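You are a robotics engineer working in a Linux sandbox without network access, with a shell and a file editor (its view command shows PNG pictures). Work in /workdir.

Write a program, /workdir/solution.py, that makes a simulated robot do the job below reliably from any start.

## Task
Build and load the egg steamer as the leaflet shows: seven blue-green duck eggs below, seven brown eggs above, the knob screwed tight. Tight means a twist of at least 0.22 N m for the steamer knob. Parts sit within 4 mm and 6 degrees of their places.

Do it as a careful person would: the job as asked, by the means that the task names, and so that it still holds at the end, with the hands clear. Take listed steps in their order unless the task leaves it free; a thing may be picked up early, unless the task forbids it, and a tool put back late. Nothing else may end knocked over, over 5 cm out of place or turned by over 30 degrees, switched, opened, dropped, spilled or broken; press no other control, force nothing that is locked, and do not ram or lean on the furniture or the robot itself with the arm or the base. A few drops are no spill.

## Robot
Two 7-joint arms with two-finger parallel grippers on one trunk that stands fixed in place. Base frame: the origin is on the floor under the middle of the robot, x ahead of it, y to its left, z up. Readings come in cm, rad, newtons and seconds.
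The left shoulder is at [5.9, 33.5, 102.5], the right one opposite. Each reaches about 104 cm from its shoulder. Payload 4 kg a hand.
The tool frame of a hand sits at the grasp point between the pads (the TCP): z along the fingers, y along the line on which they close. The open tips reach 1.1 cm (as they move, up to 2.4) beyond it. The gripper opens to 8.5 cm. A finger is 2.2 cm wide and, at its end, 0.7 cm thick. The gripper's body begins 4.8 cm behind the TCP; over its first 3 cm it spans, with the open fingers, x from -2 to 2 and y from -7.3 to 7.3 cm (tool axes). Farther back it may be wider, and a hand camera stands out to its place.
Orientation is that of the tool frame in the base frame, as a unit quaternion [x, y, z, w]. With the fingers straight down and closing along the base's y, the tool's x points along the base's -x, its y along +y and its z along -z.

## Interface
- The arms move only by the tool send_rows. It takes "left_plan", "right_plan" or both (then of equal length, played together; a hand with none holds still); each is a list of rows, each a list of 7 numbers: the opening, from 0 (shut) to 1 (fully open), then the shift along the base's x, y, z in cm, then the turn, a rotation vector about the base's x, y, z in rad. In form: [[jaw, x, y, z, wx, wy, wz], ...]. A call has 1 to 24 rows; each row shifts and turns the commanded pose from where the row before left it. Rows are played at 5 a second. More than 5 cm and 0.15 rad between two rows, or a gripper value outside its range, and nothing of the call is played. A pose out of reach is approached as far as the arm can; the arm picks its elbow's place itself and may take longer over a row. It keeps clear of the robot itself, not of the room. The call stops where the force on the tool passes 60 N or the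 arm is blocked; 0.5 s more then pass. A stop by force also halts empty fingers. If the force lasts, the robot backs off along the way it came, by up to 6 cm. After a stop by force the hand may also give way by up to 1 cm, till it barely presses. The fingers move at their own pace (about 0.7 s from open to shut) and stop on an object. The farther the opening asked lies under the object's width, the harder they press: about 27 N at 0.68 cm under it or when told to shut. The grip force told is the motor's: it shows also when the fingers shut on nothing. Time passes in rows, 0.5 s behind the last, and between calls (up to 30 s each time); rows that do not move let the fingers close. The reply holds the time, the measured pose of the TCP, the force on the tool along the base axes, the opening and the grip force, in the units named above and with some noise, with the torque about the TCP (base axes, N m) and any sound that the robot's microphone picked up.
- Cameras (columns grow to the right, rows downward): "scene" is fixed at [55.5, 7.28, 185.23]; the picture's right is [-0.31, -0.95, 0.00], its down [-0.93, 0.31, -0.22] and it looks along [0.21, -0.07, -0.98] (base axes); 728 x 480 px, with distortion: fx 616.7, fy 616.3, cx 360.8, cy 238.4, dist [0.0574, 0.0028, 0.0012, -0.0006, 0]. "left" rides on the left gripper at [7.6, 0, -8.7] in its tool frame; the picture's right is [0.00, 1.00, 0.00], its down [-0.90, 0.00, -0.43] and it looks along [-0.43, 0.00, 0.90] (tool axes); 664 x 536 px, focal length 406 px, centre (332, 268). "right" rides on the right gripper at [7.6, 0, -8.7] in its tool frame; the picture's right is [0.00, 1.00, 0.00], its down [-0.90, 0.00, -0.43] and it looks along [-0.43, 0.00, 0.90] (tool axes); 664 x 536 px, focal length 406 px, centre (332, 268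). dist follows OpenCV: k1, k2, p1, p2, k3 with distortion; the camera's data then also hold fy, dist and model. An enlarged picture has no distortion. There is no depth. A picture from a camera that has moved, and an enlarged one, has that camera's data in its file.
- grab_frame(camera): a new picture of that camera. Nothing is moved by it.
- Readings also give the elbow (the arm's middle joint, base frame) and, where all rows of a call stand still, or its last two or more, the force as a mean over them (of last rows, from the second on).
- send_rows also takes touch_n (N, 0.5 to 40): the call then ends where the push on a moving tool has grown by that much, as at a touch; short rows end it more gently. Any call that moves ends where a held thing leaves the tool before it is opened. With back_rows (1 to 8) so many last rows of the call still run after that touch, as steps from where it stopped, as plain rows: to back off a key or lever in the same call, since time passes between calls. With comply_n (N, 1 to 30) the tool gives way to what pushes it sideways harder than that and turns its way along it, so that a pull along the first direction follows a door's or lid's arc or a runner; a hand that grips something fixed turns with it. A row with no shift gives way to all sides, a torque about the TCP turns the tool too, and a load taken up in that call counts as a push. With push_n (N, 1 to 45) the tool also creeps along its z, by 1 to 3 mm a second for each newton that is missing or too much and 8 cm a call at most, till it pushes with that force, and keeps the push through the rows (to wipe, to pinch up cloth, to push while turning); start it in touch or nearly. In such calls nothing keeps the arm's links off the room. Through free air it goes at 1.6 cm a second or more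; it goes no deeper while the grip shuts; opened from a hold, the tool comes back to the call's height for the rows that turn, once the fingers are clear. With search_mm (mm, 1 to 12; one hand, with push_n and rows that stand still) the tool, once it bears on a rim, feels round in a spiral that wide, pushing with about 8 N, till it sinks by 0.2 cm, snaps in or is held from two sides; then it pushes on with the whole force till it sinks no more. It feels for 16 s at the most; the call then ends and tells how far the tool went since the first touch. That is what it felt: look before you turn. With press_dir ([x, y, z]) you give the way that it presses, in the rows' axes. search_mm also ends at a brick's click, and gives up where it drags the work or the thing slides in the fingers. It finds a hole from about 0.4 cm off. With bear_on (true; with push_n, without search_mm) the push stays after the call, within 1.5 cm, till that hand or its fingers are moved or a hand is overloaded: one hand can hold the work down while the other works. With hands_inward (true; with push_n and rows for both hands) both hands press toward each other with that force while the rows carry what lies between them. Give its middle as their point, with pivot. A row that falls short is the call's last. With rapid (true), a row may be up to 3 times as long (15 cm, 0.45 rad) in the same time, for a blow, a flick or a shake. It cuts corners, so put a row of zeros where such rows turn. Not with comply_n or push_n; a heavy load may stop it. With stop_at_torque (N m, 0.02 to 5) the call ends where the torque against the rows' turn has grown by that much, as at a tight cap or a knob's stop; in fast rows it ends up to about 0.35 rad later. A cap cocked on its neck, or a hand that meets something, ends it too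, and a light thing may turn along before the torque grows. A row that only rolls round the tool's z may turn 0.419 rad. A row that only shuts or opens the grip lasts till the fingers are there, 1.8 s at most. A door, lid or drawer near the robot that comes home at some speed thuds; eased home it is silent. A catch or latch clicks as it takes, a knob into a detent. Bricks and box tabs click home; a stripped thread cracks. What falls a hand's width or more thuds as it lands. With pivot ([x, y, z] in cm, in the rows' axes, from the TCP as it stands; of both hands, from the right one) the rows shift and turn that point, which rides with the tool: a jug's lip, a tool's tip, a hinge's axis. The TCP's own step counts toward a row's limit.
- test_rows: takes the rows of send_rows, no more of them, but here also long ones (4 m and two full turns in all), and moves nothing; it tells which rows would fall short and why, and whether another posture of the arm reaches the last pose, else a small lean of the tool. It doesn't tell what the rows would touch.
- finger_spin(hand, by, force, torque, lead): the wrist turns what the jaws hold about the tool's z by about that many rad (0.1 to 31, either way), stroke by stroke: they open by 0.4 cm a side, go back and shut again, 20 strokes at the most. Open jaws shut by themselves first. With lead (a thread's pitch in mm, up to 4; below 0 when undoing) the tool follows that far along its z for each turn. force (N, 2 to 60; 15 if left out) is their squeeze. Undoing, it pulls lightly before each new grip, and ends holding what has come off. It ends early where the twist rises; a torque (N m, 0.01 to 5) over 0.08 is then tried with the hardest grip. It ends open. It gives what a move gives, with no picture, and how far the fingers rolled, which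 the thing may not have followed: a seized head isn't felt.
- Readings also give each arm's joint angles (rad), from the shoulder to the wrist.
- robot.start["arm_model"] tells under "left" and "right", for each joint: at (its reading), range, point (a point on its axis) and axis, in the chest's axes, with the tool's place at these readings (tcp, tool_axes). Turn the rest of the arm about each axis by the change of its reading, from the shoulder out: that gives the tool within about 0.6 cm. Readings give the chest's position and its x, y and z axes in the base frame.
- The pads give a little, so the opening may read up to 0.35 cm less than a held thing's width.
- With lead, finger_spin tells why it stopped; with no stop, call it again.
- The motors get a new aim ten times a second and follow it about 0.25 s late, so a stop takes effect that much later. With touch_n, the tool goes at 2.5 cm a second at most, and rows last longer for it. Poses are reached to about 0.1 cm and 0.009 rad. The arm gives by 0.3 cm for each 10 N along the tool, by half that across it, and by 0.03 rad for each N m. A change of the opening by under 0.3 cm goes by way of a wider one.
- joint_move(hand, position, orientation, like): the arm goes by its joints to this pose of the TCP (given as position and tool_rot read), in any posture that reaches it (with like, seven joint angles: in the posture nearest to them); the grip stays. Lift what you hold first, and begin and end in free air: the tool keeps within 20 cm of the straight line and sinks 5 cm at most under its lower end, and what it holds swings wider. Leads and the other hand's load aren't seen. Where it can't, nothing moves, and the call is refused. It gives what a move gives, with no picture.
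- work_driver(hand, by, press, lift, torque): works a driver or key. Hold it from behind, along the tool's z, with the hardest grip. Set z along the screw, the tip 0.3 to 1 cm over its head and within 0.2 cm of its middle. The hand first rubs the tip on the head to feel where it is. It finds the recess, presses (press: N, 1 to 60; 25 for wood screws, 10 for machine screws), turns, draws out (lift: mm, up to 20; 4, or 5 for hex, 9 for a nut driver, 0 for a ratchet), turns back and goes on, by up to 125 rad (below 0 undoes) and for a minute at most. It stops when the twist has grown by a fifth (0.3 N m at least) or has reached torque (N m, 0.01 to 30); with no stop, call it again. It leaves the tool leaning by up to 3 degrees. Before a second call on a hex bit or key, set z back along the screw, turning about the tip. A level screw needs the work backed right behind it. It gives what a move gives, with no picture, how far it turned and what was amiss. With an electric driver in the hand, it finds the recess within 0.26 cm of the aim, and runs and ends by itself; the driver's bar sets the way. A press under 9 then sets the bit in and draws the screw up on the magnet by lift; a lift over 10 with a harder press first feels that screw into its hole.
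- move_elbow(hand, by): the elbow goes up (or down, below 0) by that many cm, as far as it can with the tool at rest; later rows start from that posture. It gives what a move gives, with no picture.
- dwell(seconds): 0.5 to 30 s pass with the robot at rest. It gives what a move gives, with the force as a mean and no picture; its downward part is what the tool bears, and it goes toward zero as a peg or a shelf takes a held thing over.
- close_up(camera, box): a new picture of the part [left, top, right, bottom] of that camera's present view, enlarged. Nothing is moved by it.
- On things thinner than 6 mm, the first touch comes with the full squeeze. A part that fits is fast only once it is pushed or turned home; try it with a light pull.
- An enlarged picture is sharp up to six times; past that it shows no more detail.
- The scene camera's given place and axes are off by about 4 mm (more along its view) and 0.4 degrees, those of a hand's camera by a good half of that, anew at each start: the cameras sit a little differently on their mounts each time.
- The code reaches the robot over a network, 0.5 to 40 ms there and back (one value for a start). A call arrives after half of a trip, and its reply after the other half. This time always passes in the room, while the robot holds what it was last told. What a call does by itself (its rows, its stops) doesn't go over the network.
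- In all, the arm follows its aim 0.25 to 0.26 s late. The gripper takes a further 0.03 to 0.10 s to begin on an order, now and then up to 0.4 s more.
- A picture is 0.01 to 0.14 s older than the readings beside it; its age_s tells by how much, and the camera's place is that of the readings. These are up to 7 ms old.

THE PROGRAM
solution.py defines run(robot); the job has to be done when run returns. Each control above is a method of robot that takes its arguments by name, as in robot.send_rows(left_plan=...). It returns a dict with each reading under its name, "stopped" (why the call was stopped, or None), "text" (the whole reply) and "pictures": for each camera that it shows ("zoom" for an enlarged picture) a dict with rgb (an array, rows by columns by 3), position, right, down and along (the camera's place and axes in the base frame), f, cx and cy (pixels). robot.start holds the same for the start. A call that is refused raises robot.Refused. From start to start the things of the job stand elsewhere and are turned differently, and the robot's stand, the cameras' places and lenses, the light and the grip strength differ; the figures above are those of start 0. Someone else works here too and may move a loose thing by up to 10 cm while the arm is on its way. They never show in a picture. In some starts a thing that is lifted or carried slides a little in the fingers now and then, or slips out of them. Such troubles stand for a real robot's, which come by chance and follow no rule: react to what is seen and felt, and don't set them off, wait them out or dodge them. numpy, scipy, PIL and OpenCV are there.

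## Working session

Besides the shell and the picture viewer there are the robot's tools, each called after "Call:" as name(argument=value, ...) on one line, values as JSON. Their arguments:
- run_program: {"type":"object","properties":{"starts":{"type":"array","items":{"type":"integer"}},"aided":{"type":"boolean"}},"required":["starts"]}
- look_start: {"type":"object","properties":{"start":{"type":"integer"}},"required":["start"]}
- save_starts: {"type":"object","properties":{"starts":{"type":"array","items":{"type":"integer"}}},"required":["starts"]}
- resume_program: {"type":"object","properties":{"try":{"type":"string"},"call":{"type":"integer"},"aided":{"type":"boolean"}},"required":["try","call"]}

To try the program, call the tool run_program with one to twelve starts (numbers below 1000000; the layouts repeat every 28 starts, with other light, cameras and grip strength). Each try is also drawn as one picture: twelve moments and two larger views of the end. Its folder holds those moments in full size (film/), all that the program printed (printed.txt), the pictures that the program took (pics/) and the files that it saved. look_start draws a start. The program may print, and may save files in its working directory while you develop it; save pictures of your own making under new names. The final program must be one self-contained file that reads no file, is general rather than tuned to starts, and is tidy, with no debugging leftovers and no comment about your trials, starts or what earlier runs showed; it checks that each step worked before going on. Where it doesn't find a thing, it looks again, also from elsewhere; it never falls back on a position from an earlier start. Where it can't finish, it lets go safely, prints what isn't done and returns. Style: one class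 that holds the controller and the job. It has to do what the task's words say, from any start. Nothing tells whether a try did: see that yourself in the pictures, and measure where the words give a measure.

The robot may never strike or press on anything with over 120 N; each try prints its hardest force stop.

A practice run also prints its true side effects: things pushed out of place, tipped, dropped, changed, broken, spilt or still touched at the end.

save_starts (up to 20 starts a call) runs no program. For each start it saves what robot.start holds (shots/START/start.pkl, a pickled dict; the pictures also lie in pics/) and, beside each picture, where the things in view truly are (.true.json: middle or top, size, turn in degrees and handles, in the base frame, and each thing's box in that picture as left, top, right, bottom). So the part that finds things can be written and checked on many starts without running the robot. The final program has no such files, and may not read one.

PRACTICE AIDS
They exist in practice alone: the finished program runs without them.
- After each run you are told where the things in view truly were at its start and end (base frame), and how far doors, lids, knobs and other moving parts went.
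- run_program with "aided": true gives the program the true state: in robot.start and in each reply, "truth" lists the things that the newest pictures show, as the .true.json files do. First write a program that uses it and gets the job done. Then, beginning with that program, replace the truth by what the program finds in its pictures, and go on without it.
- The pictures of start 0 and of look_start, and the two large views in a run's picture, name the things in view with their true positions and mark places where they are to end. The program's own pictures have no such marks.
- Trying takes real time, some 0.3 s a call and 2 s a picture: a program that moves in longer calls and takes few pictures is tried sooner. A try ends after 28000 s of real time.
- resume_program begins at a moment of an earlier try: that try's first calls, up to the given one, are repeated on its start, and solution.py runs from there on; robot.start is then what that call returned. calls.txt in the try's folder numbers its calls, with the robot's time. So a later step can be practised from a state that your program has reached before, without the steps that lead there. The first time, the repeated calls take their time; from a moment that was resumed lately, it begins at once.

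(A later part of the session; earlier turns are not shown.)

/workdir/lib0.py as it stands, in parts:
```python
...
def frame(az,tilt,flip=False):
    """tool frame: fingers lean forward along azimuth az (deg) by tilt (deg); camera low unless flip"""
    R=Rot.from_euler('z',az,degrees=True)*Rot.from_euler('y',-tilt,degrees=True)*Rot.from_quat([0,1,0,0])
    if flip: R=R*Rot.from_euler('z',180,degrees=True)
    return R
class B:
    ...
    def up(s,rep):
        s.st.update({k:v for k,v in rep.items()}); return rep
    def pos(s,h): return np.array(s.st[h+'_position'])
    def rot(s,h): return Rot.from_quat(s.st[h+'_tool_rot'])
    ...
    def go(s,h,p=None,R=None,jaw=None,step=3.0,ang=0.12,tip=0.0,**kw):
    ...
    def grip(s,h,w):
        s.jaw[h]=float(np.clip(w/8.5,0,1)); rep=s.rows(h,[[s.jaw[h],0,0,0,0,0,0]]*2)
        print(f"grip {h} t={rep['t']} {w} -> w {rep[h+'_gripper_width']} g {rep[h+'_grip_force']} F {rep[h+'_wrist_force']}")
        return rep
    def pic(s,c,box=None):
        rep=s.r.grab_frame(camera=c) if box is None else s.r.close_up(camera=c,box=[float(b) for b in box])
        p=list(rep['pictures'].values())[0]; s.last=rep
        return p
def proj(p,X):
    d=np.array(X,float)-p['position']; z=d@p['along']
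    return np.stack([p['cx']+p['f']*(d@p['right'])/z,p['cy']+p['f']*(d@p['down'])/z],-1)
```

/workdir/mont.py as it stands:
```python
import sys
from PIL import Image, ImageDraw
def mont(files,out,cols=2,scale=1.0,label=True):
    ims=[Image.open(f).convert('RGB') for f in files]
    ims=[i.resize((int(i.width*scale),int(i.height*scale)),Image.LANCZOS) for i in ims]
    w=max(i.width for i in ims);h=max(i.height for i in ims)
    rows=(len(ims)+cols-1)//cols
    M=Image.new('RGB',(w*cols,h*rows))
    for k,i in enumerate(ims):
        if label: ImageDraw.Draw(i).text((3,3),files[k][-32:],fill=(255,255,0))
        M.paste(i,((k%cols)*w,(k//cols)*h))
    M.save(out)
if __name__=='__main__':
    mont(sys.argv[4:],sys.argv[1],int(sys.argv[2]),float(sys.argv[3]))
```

View /workdir/tmp/a.png

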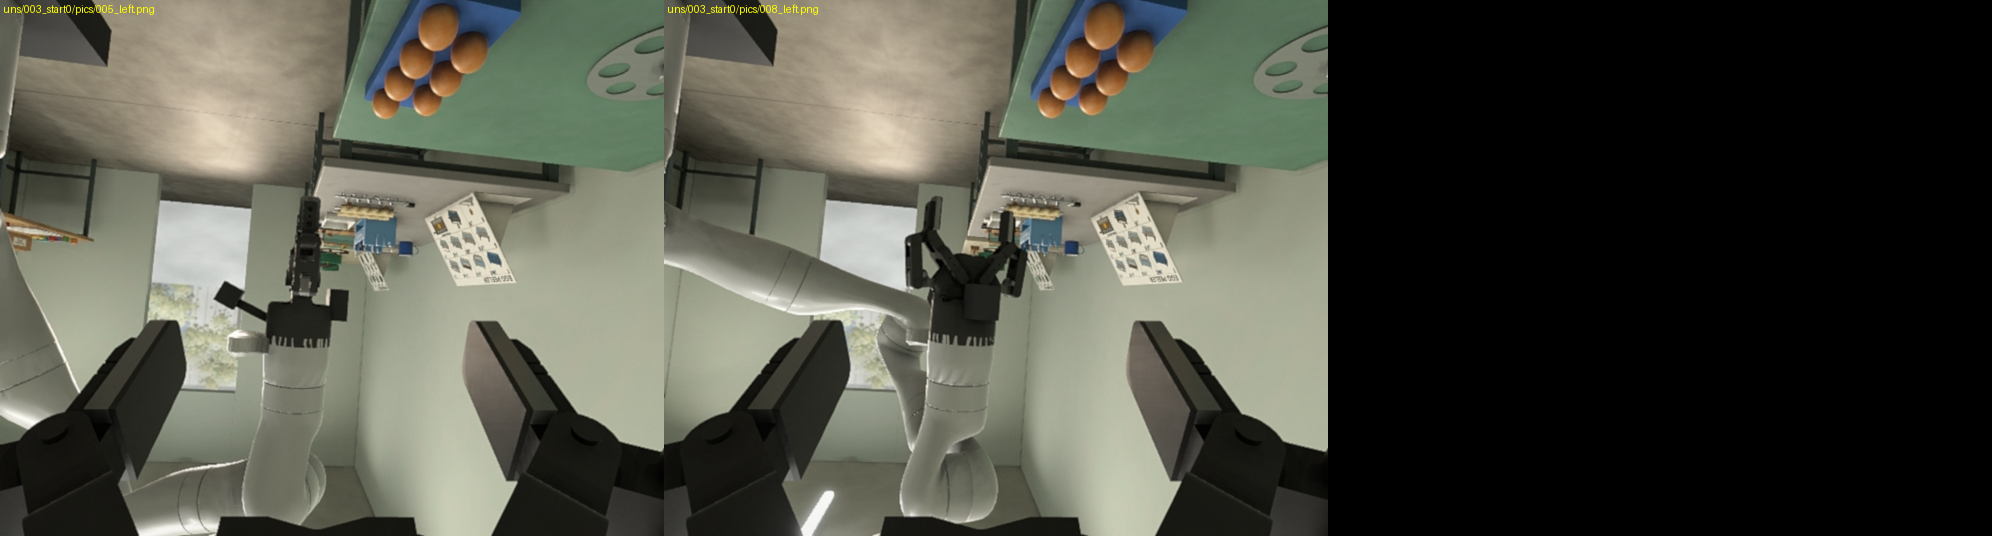

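View /workdir/runs/003_start0/film.png

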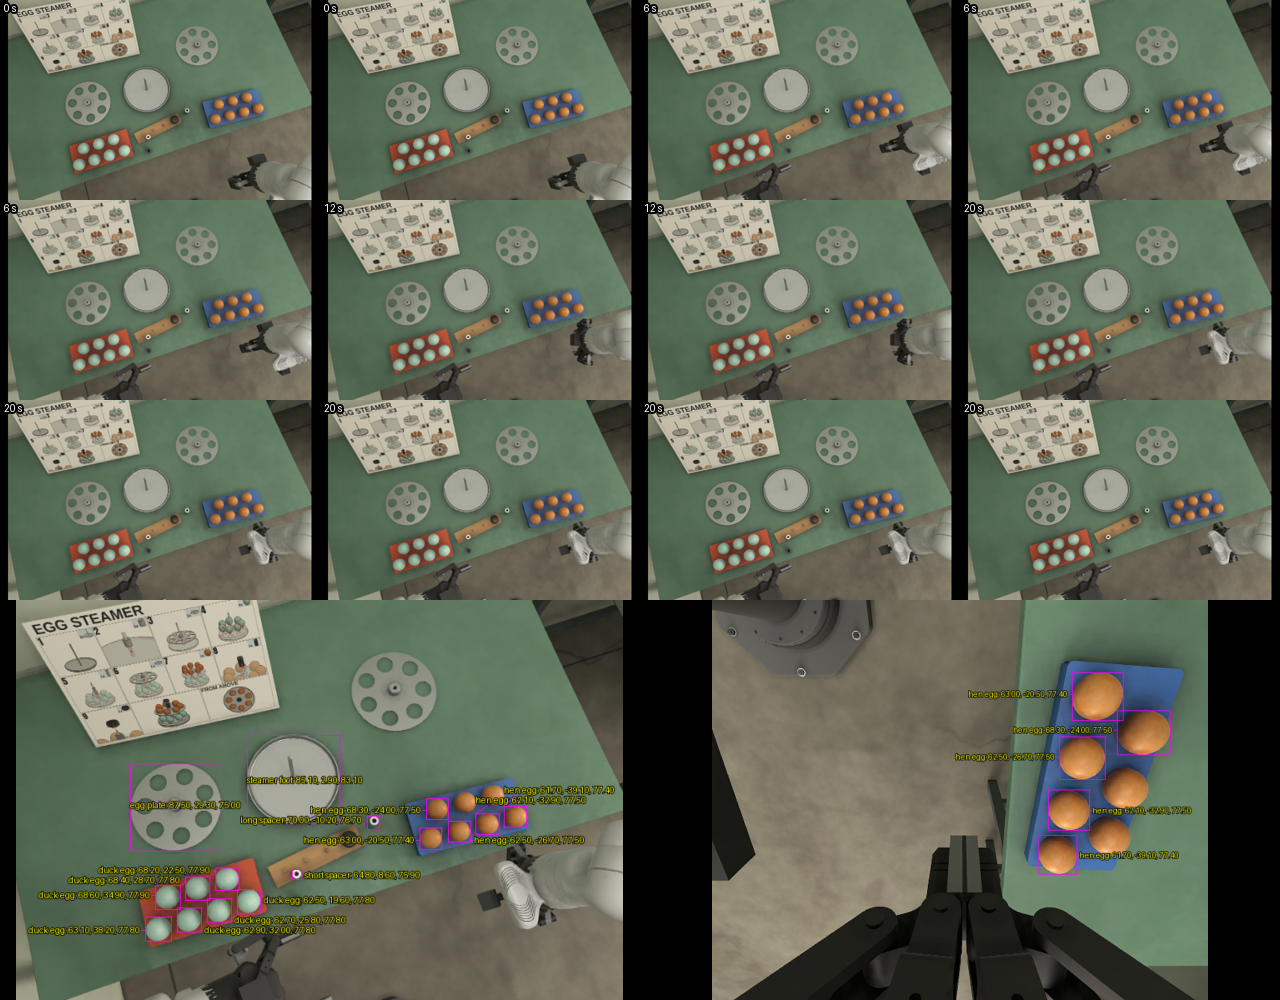

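```bash
cd /workdir; cat > e1.py <<'EOF'
def tq(b,h): print(h,b.st[h+'_joint angles'],b.st[h+'_elbow'])
def zoom_at(b,c,X,half):
    p=b.pic(c) if not hasattr(b,'_p') or b._p is None else b._p
    b._p=p
    u=proj(p,X); hw=half; hh=half*536/664
    return b.pic(c,[max(0,u[0]-hw),max(0,u[1]-hh),min(664,u[0]+hw),min(536,u[1]+hh)])
def run(robot):
    b=B(robot); t=time.time()
    b.go('right',[50,-25,100],frame(-90,0)); tq(b,'right')
    b.go('left',[45,25,105],frame(90,0)); tq(b,'left')
    b.go('left',[50,30,105],frame(0,20,True)); tq(b,'left')
    b.go('left',[58,16,100],frame(-80,90,True)); tq(b,'left')
    log=[]
    for az,w in((-90,8.5),(-90,5.2),(-90,1.9),(-180,1.9),(-180,5.2)):
        b.go('right',[62,-22,100],frame(az,0)); tq(b,'right')
        b.grip('right',w)
        z=zoom_at(b,'left',[62,-22,106],130)
        log.append((az,w,b.pos('right'),b.rot('right').as_matrix(),z))
    pickle.dump(log,open('grip.pkl','wb'))
    print(time.time()-t)
    b.go('right',[50,-30,105],frame(0,30,True),jaw=1); tq(b,'right')
    b.go('left',[50,25,105],frame(-10,40,True)); tq(b,'left')
    for z in (100,95):
        b.go('left',[75,6,z],frame(-22,52,True)); tq(b,'left')
    b._p=None
    zoom_at(b,'left',[85.1,2.9,91.5],56)
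    b.go('left',[50,25,105],frame(-10,40,True)); tq(b,'left')
    b.go('right',[57,-10,84],frame(15,65,True)); tq(b,'right')
    b._p=None
    zoom_at(b,'right',[67,-5,76],70)
    zoom_at(b,'right',[70,-10.2,76.7],70)
    print(time.time()-t)
EOF
cat lib0.py e1.py > solution.py
```

```text
(no output)
```

Call:
run_program(starts=[0])

```text
start 0: the program ran to its end; ended at 46 s after 31 calls; force stops 0; side effects: none; picture: runs/004_start0/film.png
truly, at the start (base frame, cm): steamer foot middle [85.1, 2.9, 83.1], turned -99.0 degrees; short spacer middle [64.8, 8.6, 75.9], turned -87.0 degrees; duck egg middle [63.1, 38.2, 77.8], turned 7.0 degrees; duck egg middle [62.9, 32.0, 77.8], turned -11.0 degrees; duck egg middle [62.7, 25.8, 77.8], turned 7.0 degrees; duck egg middle [62.5, 19.6, 77.8], turned 22.0 degrees; duck egg middle [68.6, 34.9, 77.9], turned 5.0 degrees; duck egg middle [68.4, 28.7, 77.8], turned 178.0 degrees; duck egg middle [68.2, 22.5, 77.9], turned -8.0 degrees; egg plate middle [87.5, 29.3, 75.0], turned 8.0 degrees; long spacer middle [70.0, -10.2, 76.7], turned 82.0 degrees; hen egg middle [63.0, -20.5, 77.4], turned 86.0 degrees; hen egg middle [62.5, -26.7, 77.5], turned -47.0 degrees; hen egg middle [62.1, -32.9, 77.5], turned 39.0 degrees; hen egg middle [61.7, -39.1, 77.4], turned -151.0 degrees; hen egg middle [68.3, -24.0, 77.5], turned 16.0 degrees
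truly, at the end (base frame, cm): steamer foot middle [85.1, 2.9, 83.1], turned -99.0 degrees; short spacer middle [64.8, 8.6, 75.9], turned -87.0 degrees; duck egg middle [63.1, 38.2, 77.8], turned 7.0 degrees; duck egg middle [62.9, 32.0, 77.8], turned -11.0 degrees; duck egg middle [62.7, 25.8, 77.8], turned 7.0 degrees; duck egg middle [62.5, 19.6, 77.8], turned 22.0 degrees; duck egg middle [68.6, 34.9, 77.9], turned 5.0 degrees; duck egg middle [68.4, 28.7, 77.8], turned 178.0 degrees; duck egg middle [68.2, 22.5, 77.9], turned -8.0 degrees; egg plate middle [87.5, 29.3, 75.0], turned 8.0 degrees; long spacer middle [70.0, -10.2, 76.7], turned 82.0 degrees; hen egg middle [63.0, -20.5, 77.4], turned 86.0 degrees; hen egg middle [62.5, -26.7, 77.5], turned -47.0 degrees; hen egg middle [62.1, -32.9, 77.5], turned 39.0 degrees; hen egg middle [61.7, -39.1, 77.4], turned -151.0 degrees; hen egg middle [68.3, -24.0, 77.5], turned 16.0 degrees
.12 F [1.3, 0.5, 0.3] w 8.51 g 0.1 stop None
left [-0.805, 1.185, -0.909, 1.7, -0.955, 0.969, 2.41] [32.38, 61.62, 118.9]
go right t=15.8 to [ 62. -22. 100.] err [-0.01 -0.27 -0.04] 0.28 F [-0.5, 0.3, -0.2] w 8.53 g 0.1 stop None
right [0.031, 0.695, -0.339, 1.042, 0.218, 1.442, 1.243] [32.79, -32.42, 134.85]
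grip right t=16.7 8.5 -> w 8.53 g 0.1 F [-0.2, 0.7, -1.0]
go right t=17.6 to [ 62. -22. 100.] err [-0.01  0.13  0.  ] 0.30 F [0.0, 0.1, 0.0] w 8.53 g 0.0 stop None
right [0.038, 0.695, -0.339, 1.038, 0.22, 1.442, 1.236] [32.51, -32.63, 134.92]
grip right t=19.1 5.2 -> w 5.26 g 0.0 F [0.4, 0.7, 0.2]
go right t=19.9 to [ 62. -22. 100.] err [-0.02  0.02  0.02] 0.41 F [-0.6, -0.1, 0.3] w 5.26 g 0.1 stop None
right [0.037, 0.693, -0.34, 1.042, 0.222, 1.442, 1.244] [32.62, -32.74, 135.0]
grip right t=21.3 1.9 -> w 1.91 g 0.0 F [0.5, 0.2, 0.5]
go right t=24.7 to [ 62. -22. 100.] err [0.03 0.1  0.02] 0.34 F [0.9, 0.3, 0.4] w 1.91 g 0.2 stop None
right [0.202, 0.668, 0.014, 1.045, -0.005, 1.429, -0.194] [31.67, -28.25, 135.57]
grip right t=25.6 1.9 -> w 1.91 g 0.0 F [-0.6, 0.2, -0.1]
go right t=26.4 to [ 62. -22. 100.] err [-0.01  0.05 -0.02] 0.23 F [0.9, -0.6, 0.9] w 1.91 g 0.0 stop None
right [0.195, 0.663, 0.01, 1.056, -0.01, 1.419, -0.185] [31.38, -28.48, 135.7]
grip right t=27.8 5.2 -> w 5.24 g 0.0 F [-0.3, -0.2, 0.0]
35.84126687049866
go right t=29.8 to [ 50. -30. 105.] err [-0.01 -0.04  0.  ] 0.38 F [-0.6, 0.1, -0.1] w 8.5 g 0.0 stop None
right [0.14, -0.003, 0.038, 1.993, 0.091, 0.63, -0.166] [6.09, -33.92, 144.68]
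go left t=33.9 to [ 50.  25. 105.] err [-0.02  0.11 -0.07] 0.33 F [-0.9, -0.4, 0.9] w 8.51 g 0.1 stop None
left [-1.279, -0.161, -1.265, 2.131, -0.611, 0.419, 0.614] [2.99, 26.31, 143.9]
go left t=36.8 to [ 75.   6. 100.] err [ 0.06 -0.04  0.07] 0.47 F [-0.3, -1.0, 0.2] w 8.51 g 0.1 stop None
left [-2.379, -0.712, -2.393, 1.548, -1.536, 0.456, 1.286] [25.04, 12.54, 133.73]
go left t=38.5 to [75.  6. 95.] err [-0.03 -0.11  0.  ] 0.18 F [-0.2, -0.4, -0.5] w 8.51 g 0.0 stop None
left [-2.389, -0.785, -2.421, 1.614, -1.859, 0.452, 1.593] [26.73, 11.14, 132.1]
go left t=42.7 to [ 50.  25. 105.] err [-0.04  0.22  0.13] 0.47 F [-0.1, -0.1, -0.1] w 8.51 g 0.1 stop None
left [-1.199, -0.138, -1.204, 2.133, -0.559, 0.403, 0.565] [2.91, 27.22, 143.86]
go right t=46.0 to [ 57. -10.  84.] err [ 0.12 -0.09 -0.16] 0.20 F [-0.2, 0.0, 0.0] w 8.5 g 0.1 stop None
right [1.091, 1.063, 0.71, 2.395, -0.082, -1.164, -0.693] [23.46, -0.48, 122.72]
59.3196804523468
```

```bash
cd /workdir; ls runs/004_start0 runs/004_start0/pics | tr '\n' ' '; head -8 runs/004_start0/printed.txt; python3 - <<'EOF'
import pickle,numpy as np,cv2,glob
f=glob.glob('runs/004_start0/**/grip.pkl',recursive=True); print(f)
L=pickle.load(open(f[0],'rb'))
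outs=[]
for az,w,p,R,z in L:
    # rectify onto the tool plane facing the camera
    ax=0 if abs(R[:,0]@z['along'])<abs(R[:,1]@z['along']) else 1
    S=30; us=np.arange(-10,10,1/S); vs=np.arange(-17,4,1/S)
    U,V=np.meshgrid(us,vs)
    X=p+U[...,None]*R[:,ax]+V[...,None]*R[:,2]
    d=X-z['position']; zz=d@z['along']
    mx=(z['cx']+z['f']*(d@z['right'])/zz).astype('f4'); my=(z['cy']+z['f']*(d@z['down'])/zz).astype('f4')
    im=cv2.remap(z['rgb'],mx,my,cv2.INTER_LINEAR)
    im=(255*(im/255.)**0.55).astype('u1')
    g=im.copy()
    for u in range(-10,10): cv2.line(g,((u+10)*S,0),((u+10)*S,9999),(255,0,0) if u%5==0 else (0,200,255),1)
    for v in range(-17,4): cv2.line(g,(0,(v+17)*S),(9999,(v+17)*S),(255,0,0) if v%5==0 else (0,200,255),1)
    im=cv2.addWeighted(im,0.7,g,0.3,0)
    cv2.putText(im,f'ax{ax} w{w} cam {np.round((z["position"]-p)@R,0)}',(5,20),0,0.6,(255,255,0),2)
    outs.append(im)
outs.append(outs[-1]*0)
cv2.imwrite('tmp/a.png',np.vstack([np.hstack(outs[:3]),np.hstack(outs[3:])])[...,::-1])
EOF
python3 mont.py tmp/b.png 3 1 $(ls runs/004_start0/pics/*.png | tail -5)
```

```text
runs/004_start0: calls.txt film film.png grip.pkl pics printed.txt solution.py  runs/004_start0/pics: 000_left.json 000_left.png 000_right.json 000_right.png 000_scene.json 000_scene.png 009_left.json 009_left.png 010_zoom.json 010_zoom.png 013_zoom.json 013_zoom.png 017_zoom.json 017_zoom.png 021_zoom.json 021_zoom.png 024_zoom.json 024_zoom.png 030_left.json 030_left.png 031_zoom.json 031_zoom.png 035_right.json 035_right.png 036_zoom.json 036_zoom.png 037_zoom.json 037_zoom.png go right t=3.4 to [ 50. -25. 100.] err [-0.02  0.04 -0.06] 0.38 F [-0.2, -0.5, -0.2] w 8.53 g 0.0 stop None
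right [-0.086, 0.401, -0.38, 1.539, 0.152, 1.232, 1.253] [22.13, -34.95, 141.57]
go left t=6.8 to [ 45.  25. 105.] err [ 0.04 -0.05  0.07] 0.30 F [1.0, 0.7, -0.2] w 8.51 g 0.1 stop None
left [-0.066, 0.244, -0.337, 1.578, 0.077, 1.333, 1.288] [16.03, 34.37, 143.46]
go left t=10.1 to [ 50.  30. 105.] err [-0.12  0.02  0.02] 0.38 F [0.6, 0.5, 0.6] w 8.51 g 0.0 stop None
left [-0.021, 0.096, -0.117, 1.806, 0.056, 0.899, -0.117] [10.04, 33.72, 144.41]
go left t=14.2 to [ 58.  16. 100.] err [0.02 0.03 0.  ] 0.12 F [1.3, 0.5, 0.3] w 8.51 g 0.1 stop None
left [-0.805, 1.185, -0.909, 1.7, -0.955, 0.969, 2.41] [32.38, 61.62, 118.9]
['runs/004_start0/grip.pkl']
```

View /workdir/tmp/a.png

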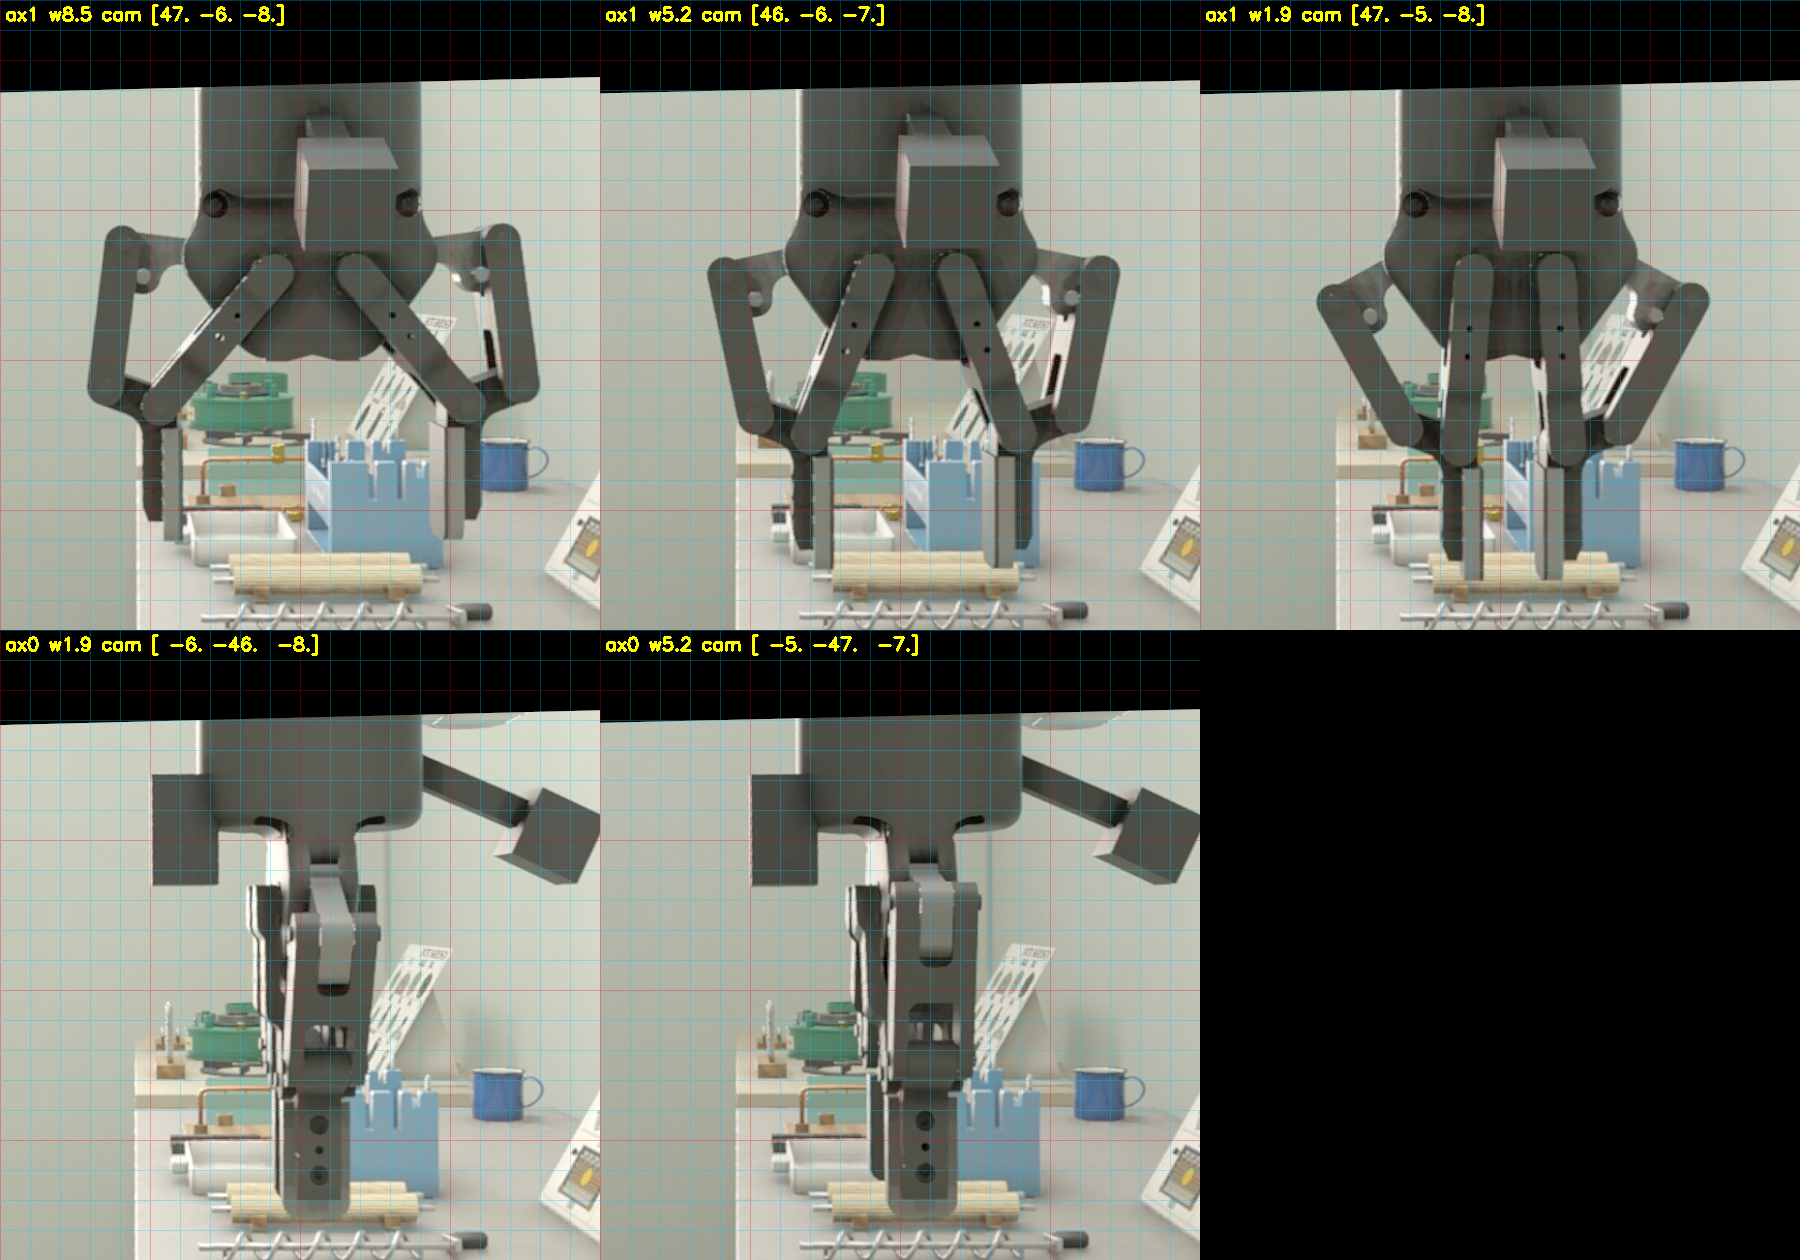

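View /workdir/tmp/b.png

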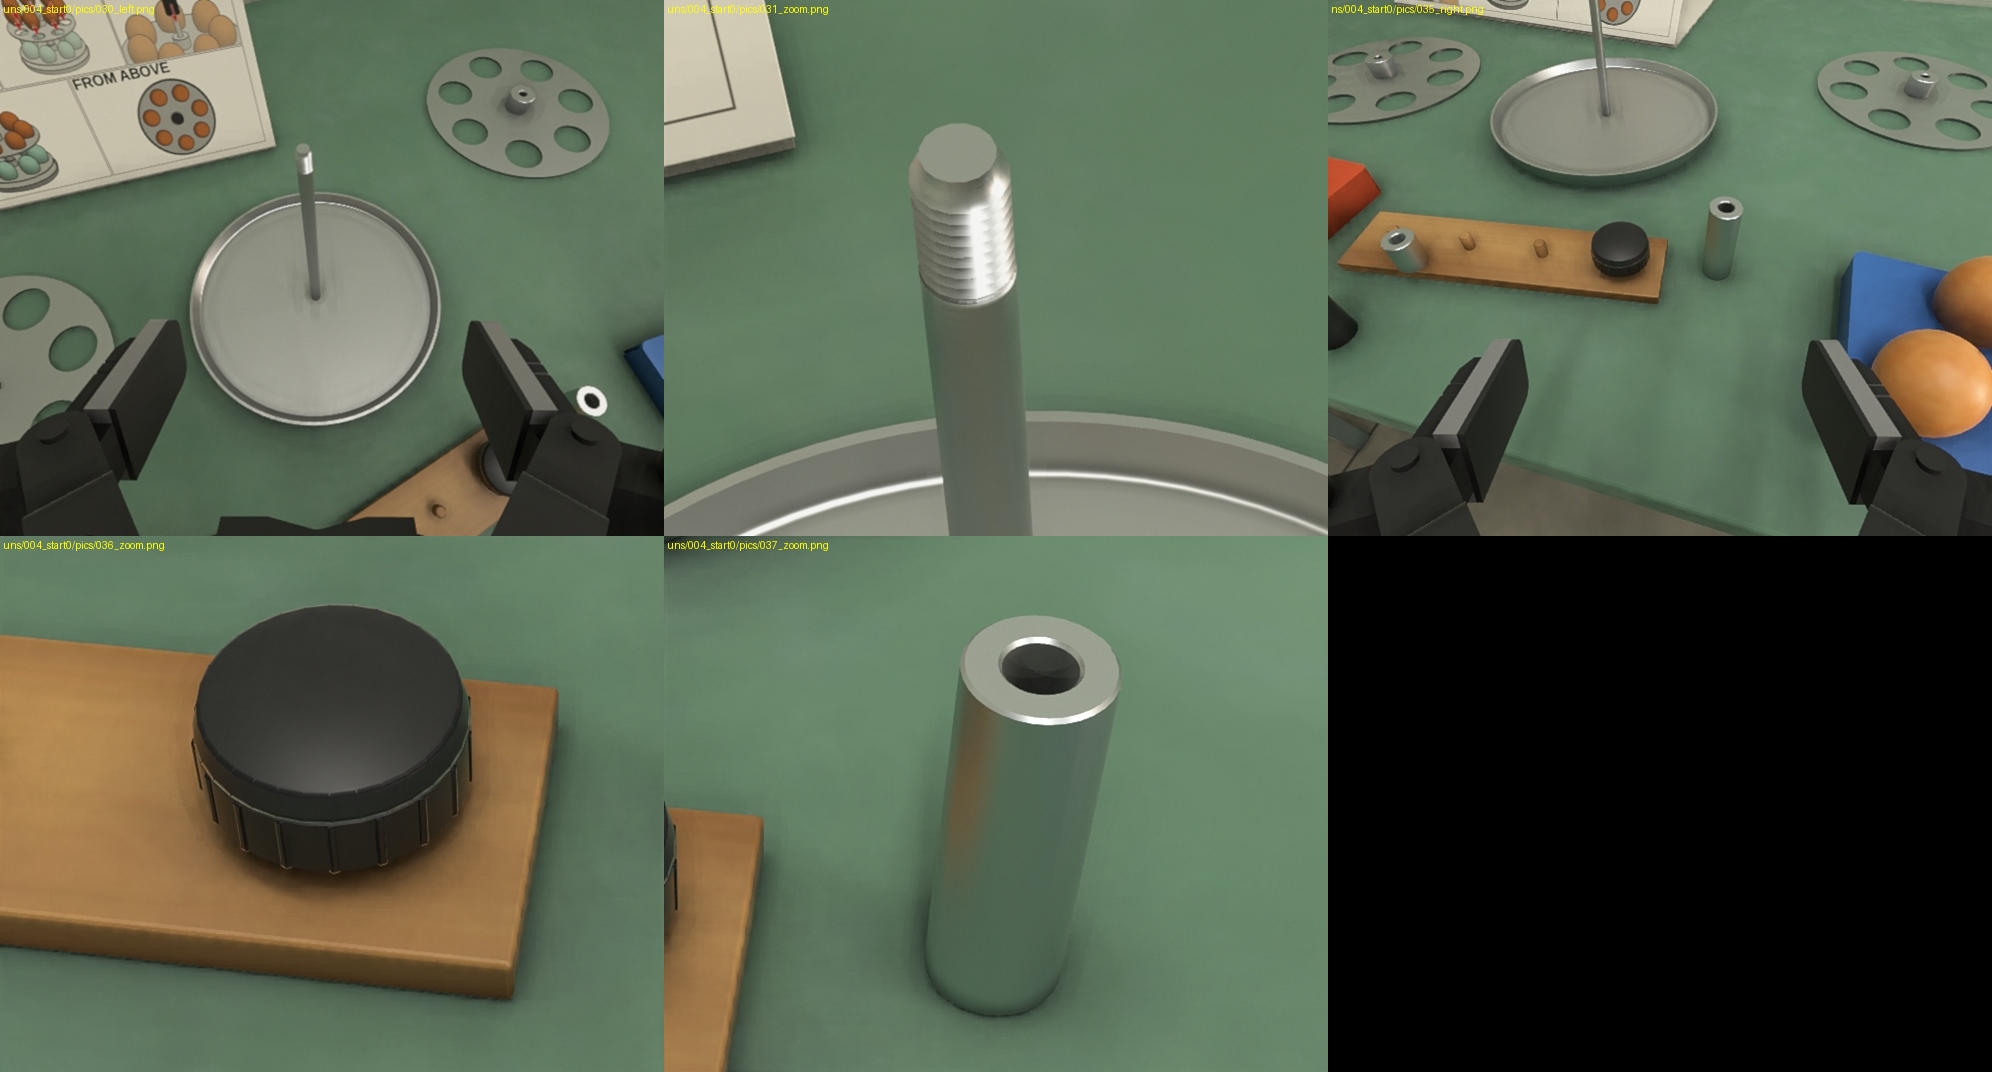

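```bash
cd /workdir; cat >> lib0.py <<'EOF'
def tq(b,h): print('   q',h,b.st[h+'_joint angles'],b.st[h+'_elbow'])
def cam(b,h):
    R=b.rot(h); return dict(position=b.pos(h)+R.apply([7.6,0,-8.7]),right=R.apply([0,1,0]),down=R.apply([-0.9025,0,-0.4307]),along=R.apply([-0.4307,0,0.9025]),f=406,cx=332,cy=268)
def zoom_at(b,c,X,half):
    p=cam(b,c) if c!='scene' else b.r.start['pictures']['scene']
    u=proj(p,X); hw=half; hh=half*536/664
    return b.pic(c,[max(0,u[0]-hw),max(0,u[1]-hh),min(664,u[0]+hw),min(536,u[1]+hh)])
def fine(b,h,p,R,tip,n=3):
    for k in range(n):
        b.up(b.r.dwell(seconds=0.5))
        e=b.pos(h)+b.rot(h).apply([0,0,tip])-p; ea=np.degrees((b.rot(h)*R.inv()).magnitude())
        print('   settled',e,ea)
        if np.abs(e).max()<0.03 and ea<0.2: break
        b.go(h,p,R,tip=tip)
def truth(b,names=('steamer foot','short spacer','egg plate')):
    b.pic('scene')
    for t in b.last.get('truth',[]):
        if t['name'] in names: print('   T',t)
EOF
cat > e1.py <<'EOF'
def run(robot):
    b=B(robot); t=time.time()
    b.go('right',[50,-25,100],frame(-90,0))
    b.go('left',[45,25,105],frame(90,0))
    b.go('left',[50,35,100],frame(0,10,True)); tq(b,'left')
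    b.go('right',[55,-25,100],frame(0,10,True)); tq(b,'right')
    h='right'; R=frame(35,52,True); d=1.2
    g=np.array([64.8,8.6,76.7])
    b.go(h,g+[0,0,10],R,tip=d,jaw=0.4); tq(b,h)
    for k in range(3):
        b.up(robot.dwell(seconds=0.5)); print(b.pos(h),b.rot(h).as_quat(),b.st[h+'_wrist_force'])
    fine(b,h,g+[0,0,10],R,d)
    b.pic(h)
    b.go(h,g+[0,0,3],R,tip=d); fine(b,h,g+[0,0,3],R,d)
    b.go(h,g,R,tip=d,step=0.5,touch_n=4); tq(b,h)
    b.pic(h)
    b.grip(h,1.2)
    b.go(h,g+[0,0,5],R,tip=d,step=1)
    zoom_at(b,h,g+[0,0,5],70)
    b.go(h,g+[0,0,20],R,tip=d)
    R=frame(25,52,True); top=np.array([85.1,2.9,92.3+1.9])
    b.go(h,top+[-3,-1.4,1],R,tip=d); tq(b,h)
    zoom_at(b,h,top+[-1.5,-0.7,0],110)
    b.go(h,top+[0,0,1],R,tip=d); fine(b,h,top+[0,0,1],R,d)
    zoom_at(b,h,top+[0,0,1],70)
    r=b.go(h,top+[0,0,-2],R,tip=d,step=0.3,touch_n=3)
    zoom_at(b,h,top+[0,0,-2],70)
    truth(b)
    if r['stopped']: return
    for z in (88,84,80,75.5):
        r=b.go(h,[85.1,2.9,z],R,tip=d,step=0.5,touch_n=4); tq(b,h)
        if r['stopped']: break
    b.pic(h)
    b.grip(h,3.2)
    b.go(h,b.pos(h)-R.apply([0,0,6]))
    b.pic(h)
    truth(b)
    print(time.time()-t)
EOF
cat lib0.py e1.py > solution.py
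```

```text
(no output)
```

Call:
run_program(starts=[0], aided=true)

```text
start 0: the program ran to its end; ended at 49 s after 41 calls; force stops 0; side effects: er short is still touched; picture: runs/005_start0/film.png
truly, at the start (base frame, cm): steamer foot middle [85.1, 2.9, 83.1], turned -99.0 degrees; short spacer middle [64.8, 8.6, 75.9], turned -87.0 degrees; duck egg middle [63.1, 38.2, 77.8], turned 7.0 degrees; duck egg middle [62.9, 32.0, 77.8], turned -11.0 degrees; duck egg middle [62.7, 25.8, 77.8], turned 7.0 degrees; duck egg middle [62.5, 19.6, 77.8], turned 22.0 degrees; duck egg middle [68.6, 34.9, 77.9], turned 5.0 degrees; duck egg middle [68.4, 28.7, 77.8], turned 178.0 degrees; duck egg middle [68.2, 22.5, 77.9], turned -8.0 degrees; egg plate middle [87.5, 29.3, 75.0], turned 8.0 degrees; long spacer middle [70.0, -10.2, 76.7], turned 82.0 degrees; hen egg middle [63.0, -20.5, 77.4], turned 86.0 degrees; hen egg middle [62.5, -26.7, 77.5], turned -47.0 degrees; hen egg middle [62.1, -32.9, 77.5], turned 39.0 degrees; hen egg middle [61.7, -39.1, 77.4], turned -151.0 degrees; hen egg middle [68.3, -24.0, 77.5], turned 16.0 degrees
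truly, at the end (base frame, cm): steamer foot middle [85.1, 2.9, 83.1], turned -99.0 degrees; short spacer middle [85.0, 2.8, 93.4], turned -96.0 degrees; duck egg middle [63.1, 38.2, 77.8], turned 7.0 degrees; duck egg middle [62.9, 32.0, 77.8], turned -11.0 degrees; duck egg middle [62.7, 25.8, 77.8], turned 7.0 degrees; duck egg middle [62.5, 19.6, 77.8], turned 22.0 degrees; duck egg middle [68.6, 34.9, 77.9], turned 5.0 degrees; duck egg middle [68.4, 28.7, 77.8], turned 178.0 degrees; duck egg middle [68.2, 22.5, 77.9], turned -8.0 degrees; egg plate middle [87.5, 29.3, 75.0], turned 8.0 degrees; hen egg middle [63.0, -20.5, 77.4], turned 86.0 degrees; hen egg middle [62.5, -26.7, 77.5], turned -47.0 degrees; hen egg middle [62.1, -32.9, 77.5], turned 39.0 degrees; hen egg middle [61.7, -39.1, 77.4], turned -151.0 degrees; hen egg middle [68.3, -24.0, 77.5], turned 16.0 degrees; hen egg middle [67.9, -30.2, 77.4], turned 176.0 degrees
4  0.066 -0.057] 0.29 F [0.7, -0.3, 0.7] w 3.46 g 0.1 stop None
   settled [-0.007  0.089 -0.045] 0.3754479861124001
go right t=30.0 to [64.8  8.6 79.7] err [-0.058 -0.017  0.069] 0.17 F [0.1, -0.3, 0.9] w 3.46 g 0.0 stop None
   settled [-0.046 -0.03   0.048] 0.18345665226391192
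go right t=31.8 to [64.8  8.6 79.7] err [ 0.094 -0.06  -0.062] 0.18 F [0.4, 0.1, 0.5] w 3.46 g 0.0 stop None
go right t=33.8 to [64.8  8.6 76.7] err [0.098 0.074 0.635] 0.26 F [0.4, -0.7, -0.6] w 3.46 g 0.0 stop stopped in row 6 (right hand): the force on the tool changed by as much as was asked; the commanded pose now lies on the row's line, as far along as the tool got
   q right [0.742, 0.979, 0.192, 1.784, 0.155, -0.536, -0.274] [32.1, -9.54, 125.76]
grip right t=35.8 1.2 -> w 1.82 g 21.4 F [-0.4, 0.1, 2.0]
go right t=37.3 to [64.8  8.6 81.7] err [-0.009 -0.068 -0.073] 0.27 F [0.0, 0.1, 0.1] w 1.82 g 21.9 stop None
go right t=39.1 to [64.8  8.6 96.7] err [ 0.121  0.192 -0.143] 0.27 F [0.1, -0.4, -0.8] w 1.82 g 21.7 stop None
go right t=41.0 to [82.1  1.5 95.2] err [-0.209 -0.073  0.145] 0.36 F [-1.1, 0.6, 0.5] w 1.82 g 21.9 stop None
   q right [0.382, 0.827, -0.075, 1.278, 0.279, 0.131, -0.227] [34.99, -21.89, 131.2]
go right t=42.2 to [85.1  2.9 95.2] err [ 0.108 -0.154  0.011] 0.21 F [0.2, -0.5, 0.1] w 1.82 g 21.0 stop None
   settled [ 0.088 -0.144  0.041] 0.21087441102322815
go right t=44.0 to [85.1  2.9 95.2] err [0.008 0.086 0.051] 0.21 F [-0.1, 1.8, -0.4] w 1.82 g 21.5 stop None
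   settled [0.018 0.066 0.031] 0.21087441102322815
go right t=45.8 to [85.1  2.9 95.2] err [ 0.015  0.065 -0.059] 0.42 F [-0.6, 0.2, 0.1] w 1.82 g 21.7 stop None
   settled [ 0.016  0.062 -0.059] 0.28821319801532014
go right t=47.6 to [85.1  2.9 95.2] err [ 0.028 -0.013 -0.029] 0.13 F [0.2, -0.8, -0.3] w 1.82 g 21.0 stop None
go right t=48.9 to [85.1  2.9 92.2] err [-0.017 -0.07   2.768] 0.42 F [-0.3, -0.3, 0.5] w 1.82 g 21.3 stop stopped in row 4 (right hand): the force on the tool changed by as much as was asked; the commanded pose now lies on the row's line, as far along as the tool got
   T {'name': 'steamer foot', 'centre': [85.1, 2.9, 83.1], 'size': [20.4, 20.4, 18.3], 'yaw': -99.0, 'tilt': 0, 'foot_top_z': [74.0, 92.3]}
   T {'name': 'short spacer', 'centre': [85.0, 2.8, 93.4], 'size': [1.9, 1.9, 2.2], 'yaw': -96.0, 'tilt': 1, 'foot_top_z': [92.3, 94.5]}
   T {'name': 'egg plate', 'centre': [87.5, 29.3, 75.0], 'size': [19.6, 19.6, 2.0], 'yaw': 8.0, 'tilt': 0, 'foot_top_z': [74.0, 76.0]}
```

```bash
cd /workdir; R=$(ls -d runs/* | tail -1); cat $R/printed.txt; python3 mont.py tmp/a.png 4 0.7 $(ls $R/pics/*.png | tail -n +4 | grep -v scene)
```

```text
go right t=3.4 to [ 50. -25. 100.] err [-0.08  0.02 -0.06] 0.16 F [-0.3, -0.6, -0.2] w 8.53 g 0.0 stop None
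go left t=6.7 to [ 45.  25. 105.] err [ 0.04 -0.06  0.01] 0.30 F [0.5, 0.6, -0.3] w 8.51 g 0.1 stop None
go left t=10.1 to [ 50.  35. 100.] err [-0.13  0.08  0.02] 0.43 F [0.7, 0.2, -0.2] w 8.51 g 0.0 stop None
   q left [-0.07, 0.241, -0.019, 1.749, -0.002, 0.983, 0.052] [16.07, 34.11, 143.22]
go right t=13.6 to [ 55. -25. 100.] err [-0.04 -0.03 -0.04] 0.19 F [0.4, 0.4, -0.3] w 8.53 g 0.1 stop None
   q right [0.157, 0.365, -0.031, 1.576, 0.052, 1.028, -0.209] [20.86, -31.11, 141.84]
go right t=16.8 to [64.8  8.6 86.7] err [ 0.091 -0.089 -0.024] 0.34 F [0.3, -0.6, -0.6] w 3.46 g 0.2 stop None
   q right [0.707, 0.77, 0.143, 1.785, 0.213, -0.321, -0.274] [28.76, -14.43, 133.0]
[64.11  7.99 87.38] [ 0.858  0.27   0.417 -0.131] [0.2, -0.2, -1.2]
[64.11  7.99 87.4 ] [ 0.858  0.27   0.417 -0.131] [-0.9, -0.3, -0.4]
[64.11  7.99 87.39] [ 0.858  0.27   0.417 -0.131] [0.0, 0.1, 0.1]
   settled [ 0.084 -0.07  -0.052] 0.18345665226391192
go right t=21.7 to [64.8  8.6 86.7] err [-0.017 -0.041  0.055] 0.38 F [0.3, 0.0, -0.4] w 3.46 g 0.0 stop None
   settled [-0.017 -0.031  0.055] 0.3754479861124001
go right t=23.5 to [64.8  8.6 86.7] err [0.039 0.059 0.083] 0.46 F [0.1, 0.1, 0.4] w 3.46 g 0.0 stop None
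   settled [0.038 0.061 0.074] 0.38700641569743477
go right t=25.3 to [64.8  8.6 86.7] err [ 0.024  0.03  -0.022] 0.18 F [0.0, 0.2, -1.2] w 3.46 g 0.1 stop None
go right t=26.5 to [64.8  8.6 79.7] err [-0.146  0.04   0.028] 0.18 F [0.6, 0.2, 0.6] w 3.46 g 0.2 stop None
   settled [-0.186 -0.05   0.028] 0.18345665226391192
go right t=28.2 to [64.8  8.6 79.7] err [ 0.004  0.066 -0.057] 0.29 F [0.7, -0.3, 0.7] w 3.46 g 0.1 stop None
   settled [-0.007  0.089 -0.045] 0.3754479861124001
go right t=30.0 to [64.8  8.6 79.7] err [-0.058 -0.017  0.069] 0.17 F [0.1, -0.3, 0.9] w 3.46 g 0.0 stop None
   settled [-0.046 -0.03   0.048] 0.18345665226391192
go right t=31.8 to [64.8  8.6 79.7] err [ 0.094 -0.06  -0.062] 0.18 F [0.4, 0.1, 0.5] w 3.46 g 0.0 stop None
go right t=33.8 to [64.8  8.6 76.7] err [0.098 0.074 0.635] 0.26 F [0.4, -0.7, -0.6] w 3.46 g 0.0 stop stopped in row 6 (right hand): the force on the tool changed by as much as was asked; the commanded pose now lies on the row's line, as far along as the tool got
   q right [0.742, 0.979, 0.192, 1.784, 0.155, -0.536, -0.274] [32.1, -9.54, 125.76]
grip right t=35.8 1.2 -> w 1.82 g 21.4 F [-0.4, 0.1, 2.0]
go right t=37.3 to [64.8  8.6 81.7] err [-0.009 -0.068 -0.073] 0.27 F [0.0, 0.1, 0.1] w 1.82 g 21.9 stop None
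go right t=39.1 to [64.8  8.6 96.7] err [ 0.121  0.192 -0.143] 0.27 F [0.1, -0.4, -0.8] w 1.82 g 21.7 stop None
go right t=41.0 to [82.1  1.5 95.2] err [-0.209 -0.073  0.145] 0.36 F [-1.1, 0.6, 0.5] w 1.82 g 21.9 stop None
   q right [0.382, 0.827, -0.075, 1.278, 0.279, 0.131, -0.227] [34.99, -21.89, 131.2]
go right t=42.2 to [85.1  2.9 95.2] err [ 0.108 -0.154  0.011] 0.21 F [0.2, -0.5, 0.1] w 1.82 g 21.0 stop None
   settled [ 0.088 -0.144  0.041] 0.21087441102322815
go right t=44.0 to [85.1  2.9 95.2] err [0.008 0.086 0.051] 0.21 F [-0.1, 1.8, -0.4] w 1.82 g 21.5 stop None
   settled [0.018 0.066 0.031] 0.21087441102322815
go right t=45.8 to [85.1  2.9 95.2] err [ 0.015  0.065 -0.059] 0.42 F [-0.6, 0.2, 0.1] w 1.82 g 21.7 stop None
   settled [ 0.016  0.062 -0.059] 0.28821319801532014
go right t=47.6 to [85.1  2.9 95.2] err [ 0.028 -0.013 -0.029] 0.13 F [0.2, -0.8, -0.3] w 1.82 g 21.0 stop None
go right t=48.9 to [85.1  2.9 92.2] err [-0.017 -0.07   2.768] 0.42 F [-0.3, -0.3, 0.5] w 1.82 g 21.3 stop stopped in row 4 (right hand): the force on the tool changed by as much as was asked; the commanded pose now lies on the row's line, as far along as the tool got
   T {'name': 'steamer foot', 'centre': [85.1, 2.9, 83.1], 'size': [20.4, 20.4, 18.3], 'yaw': -99.0, 'tilt': 0, 'foot_top_z': [74.0, 92.3]}
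   T {'name': 'short spacer', 'centre': [85.0, 2.8, 93.4], 'size': [1.9, 1.9, 2.2], 'yaw': -96.0, 'tilt': 1, 'foot_top_z': [92.3, 94.5]}
   T {'name': 'egg plate', 'centre': [87.5, 29.3, 75.0], 'size': [19.6, 19.6, 2.0], 'yaw': 8.0, 'tilt': 0, 'foot_top_z': [74.0, 76.0]}
```

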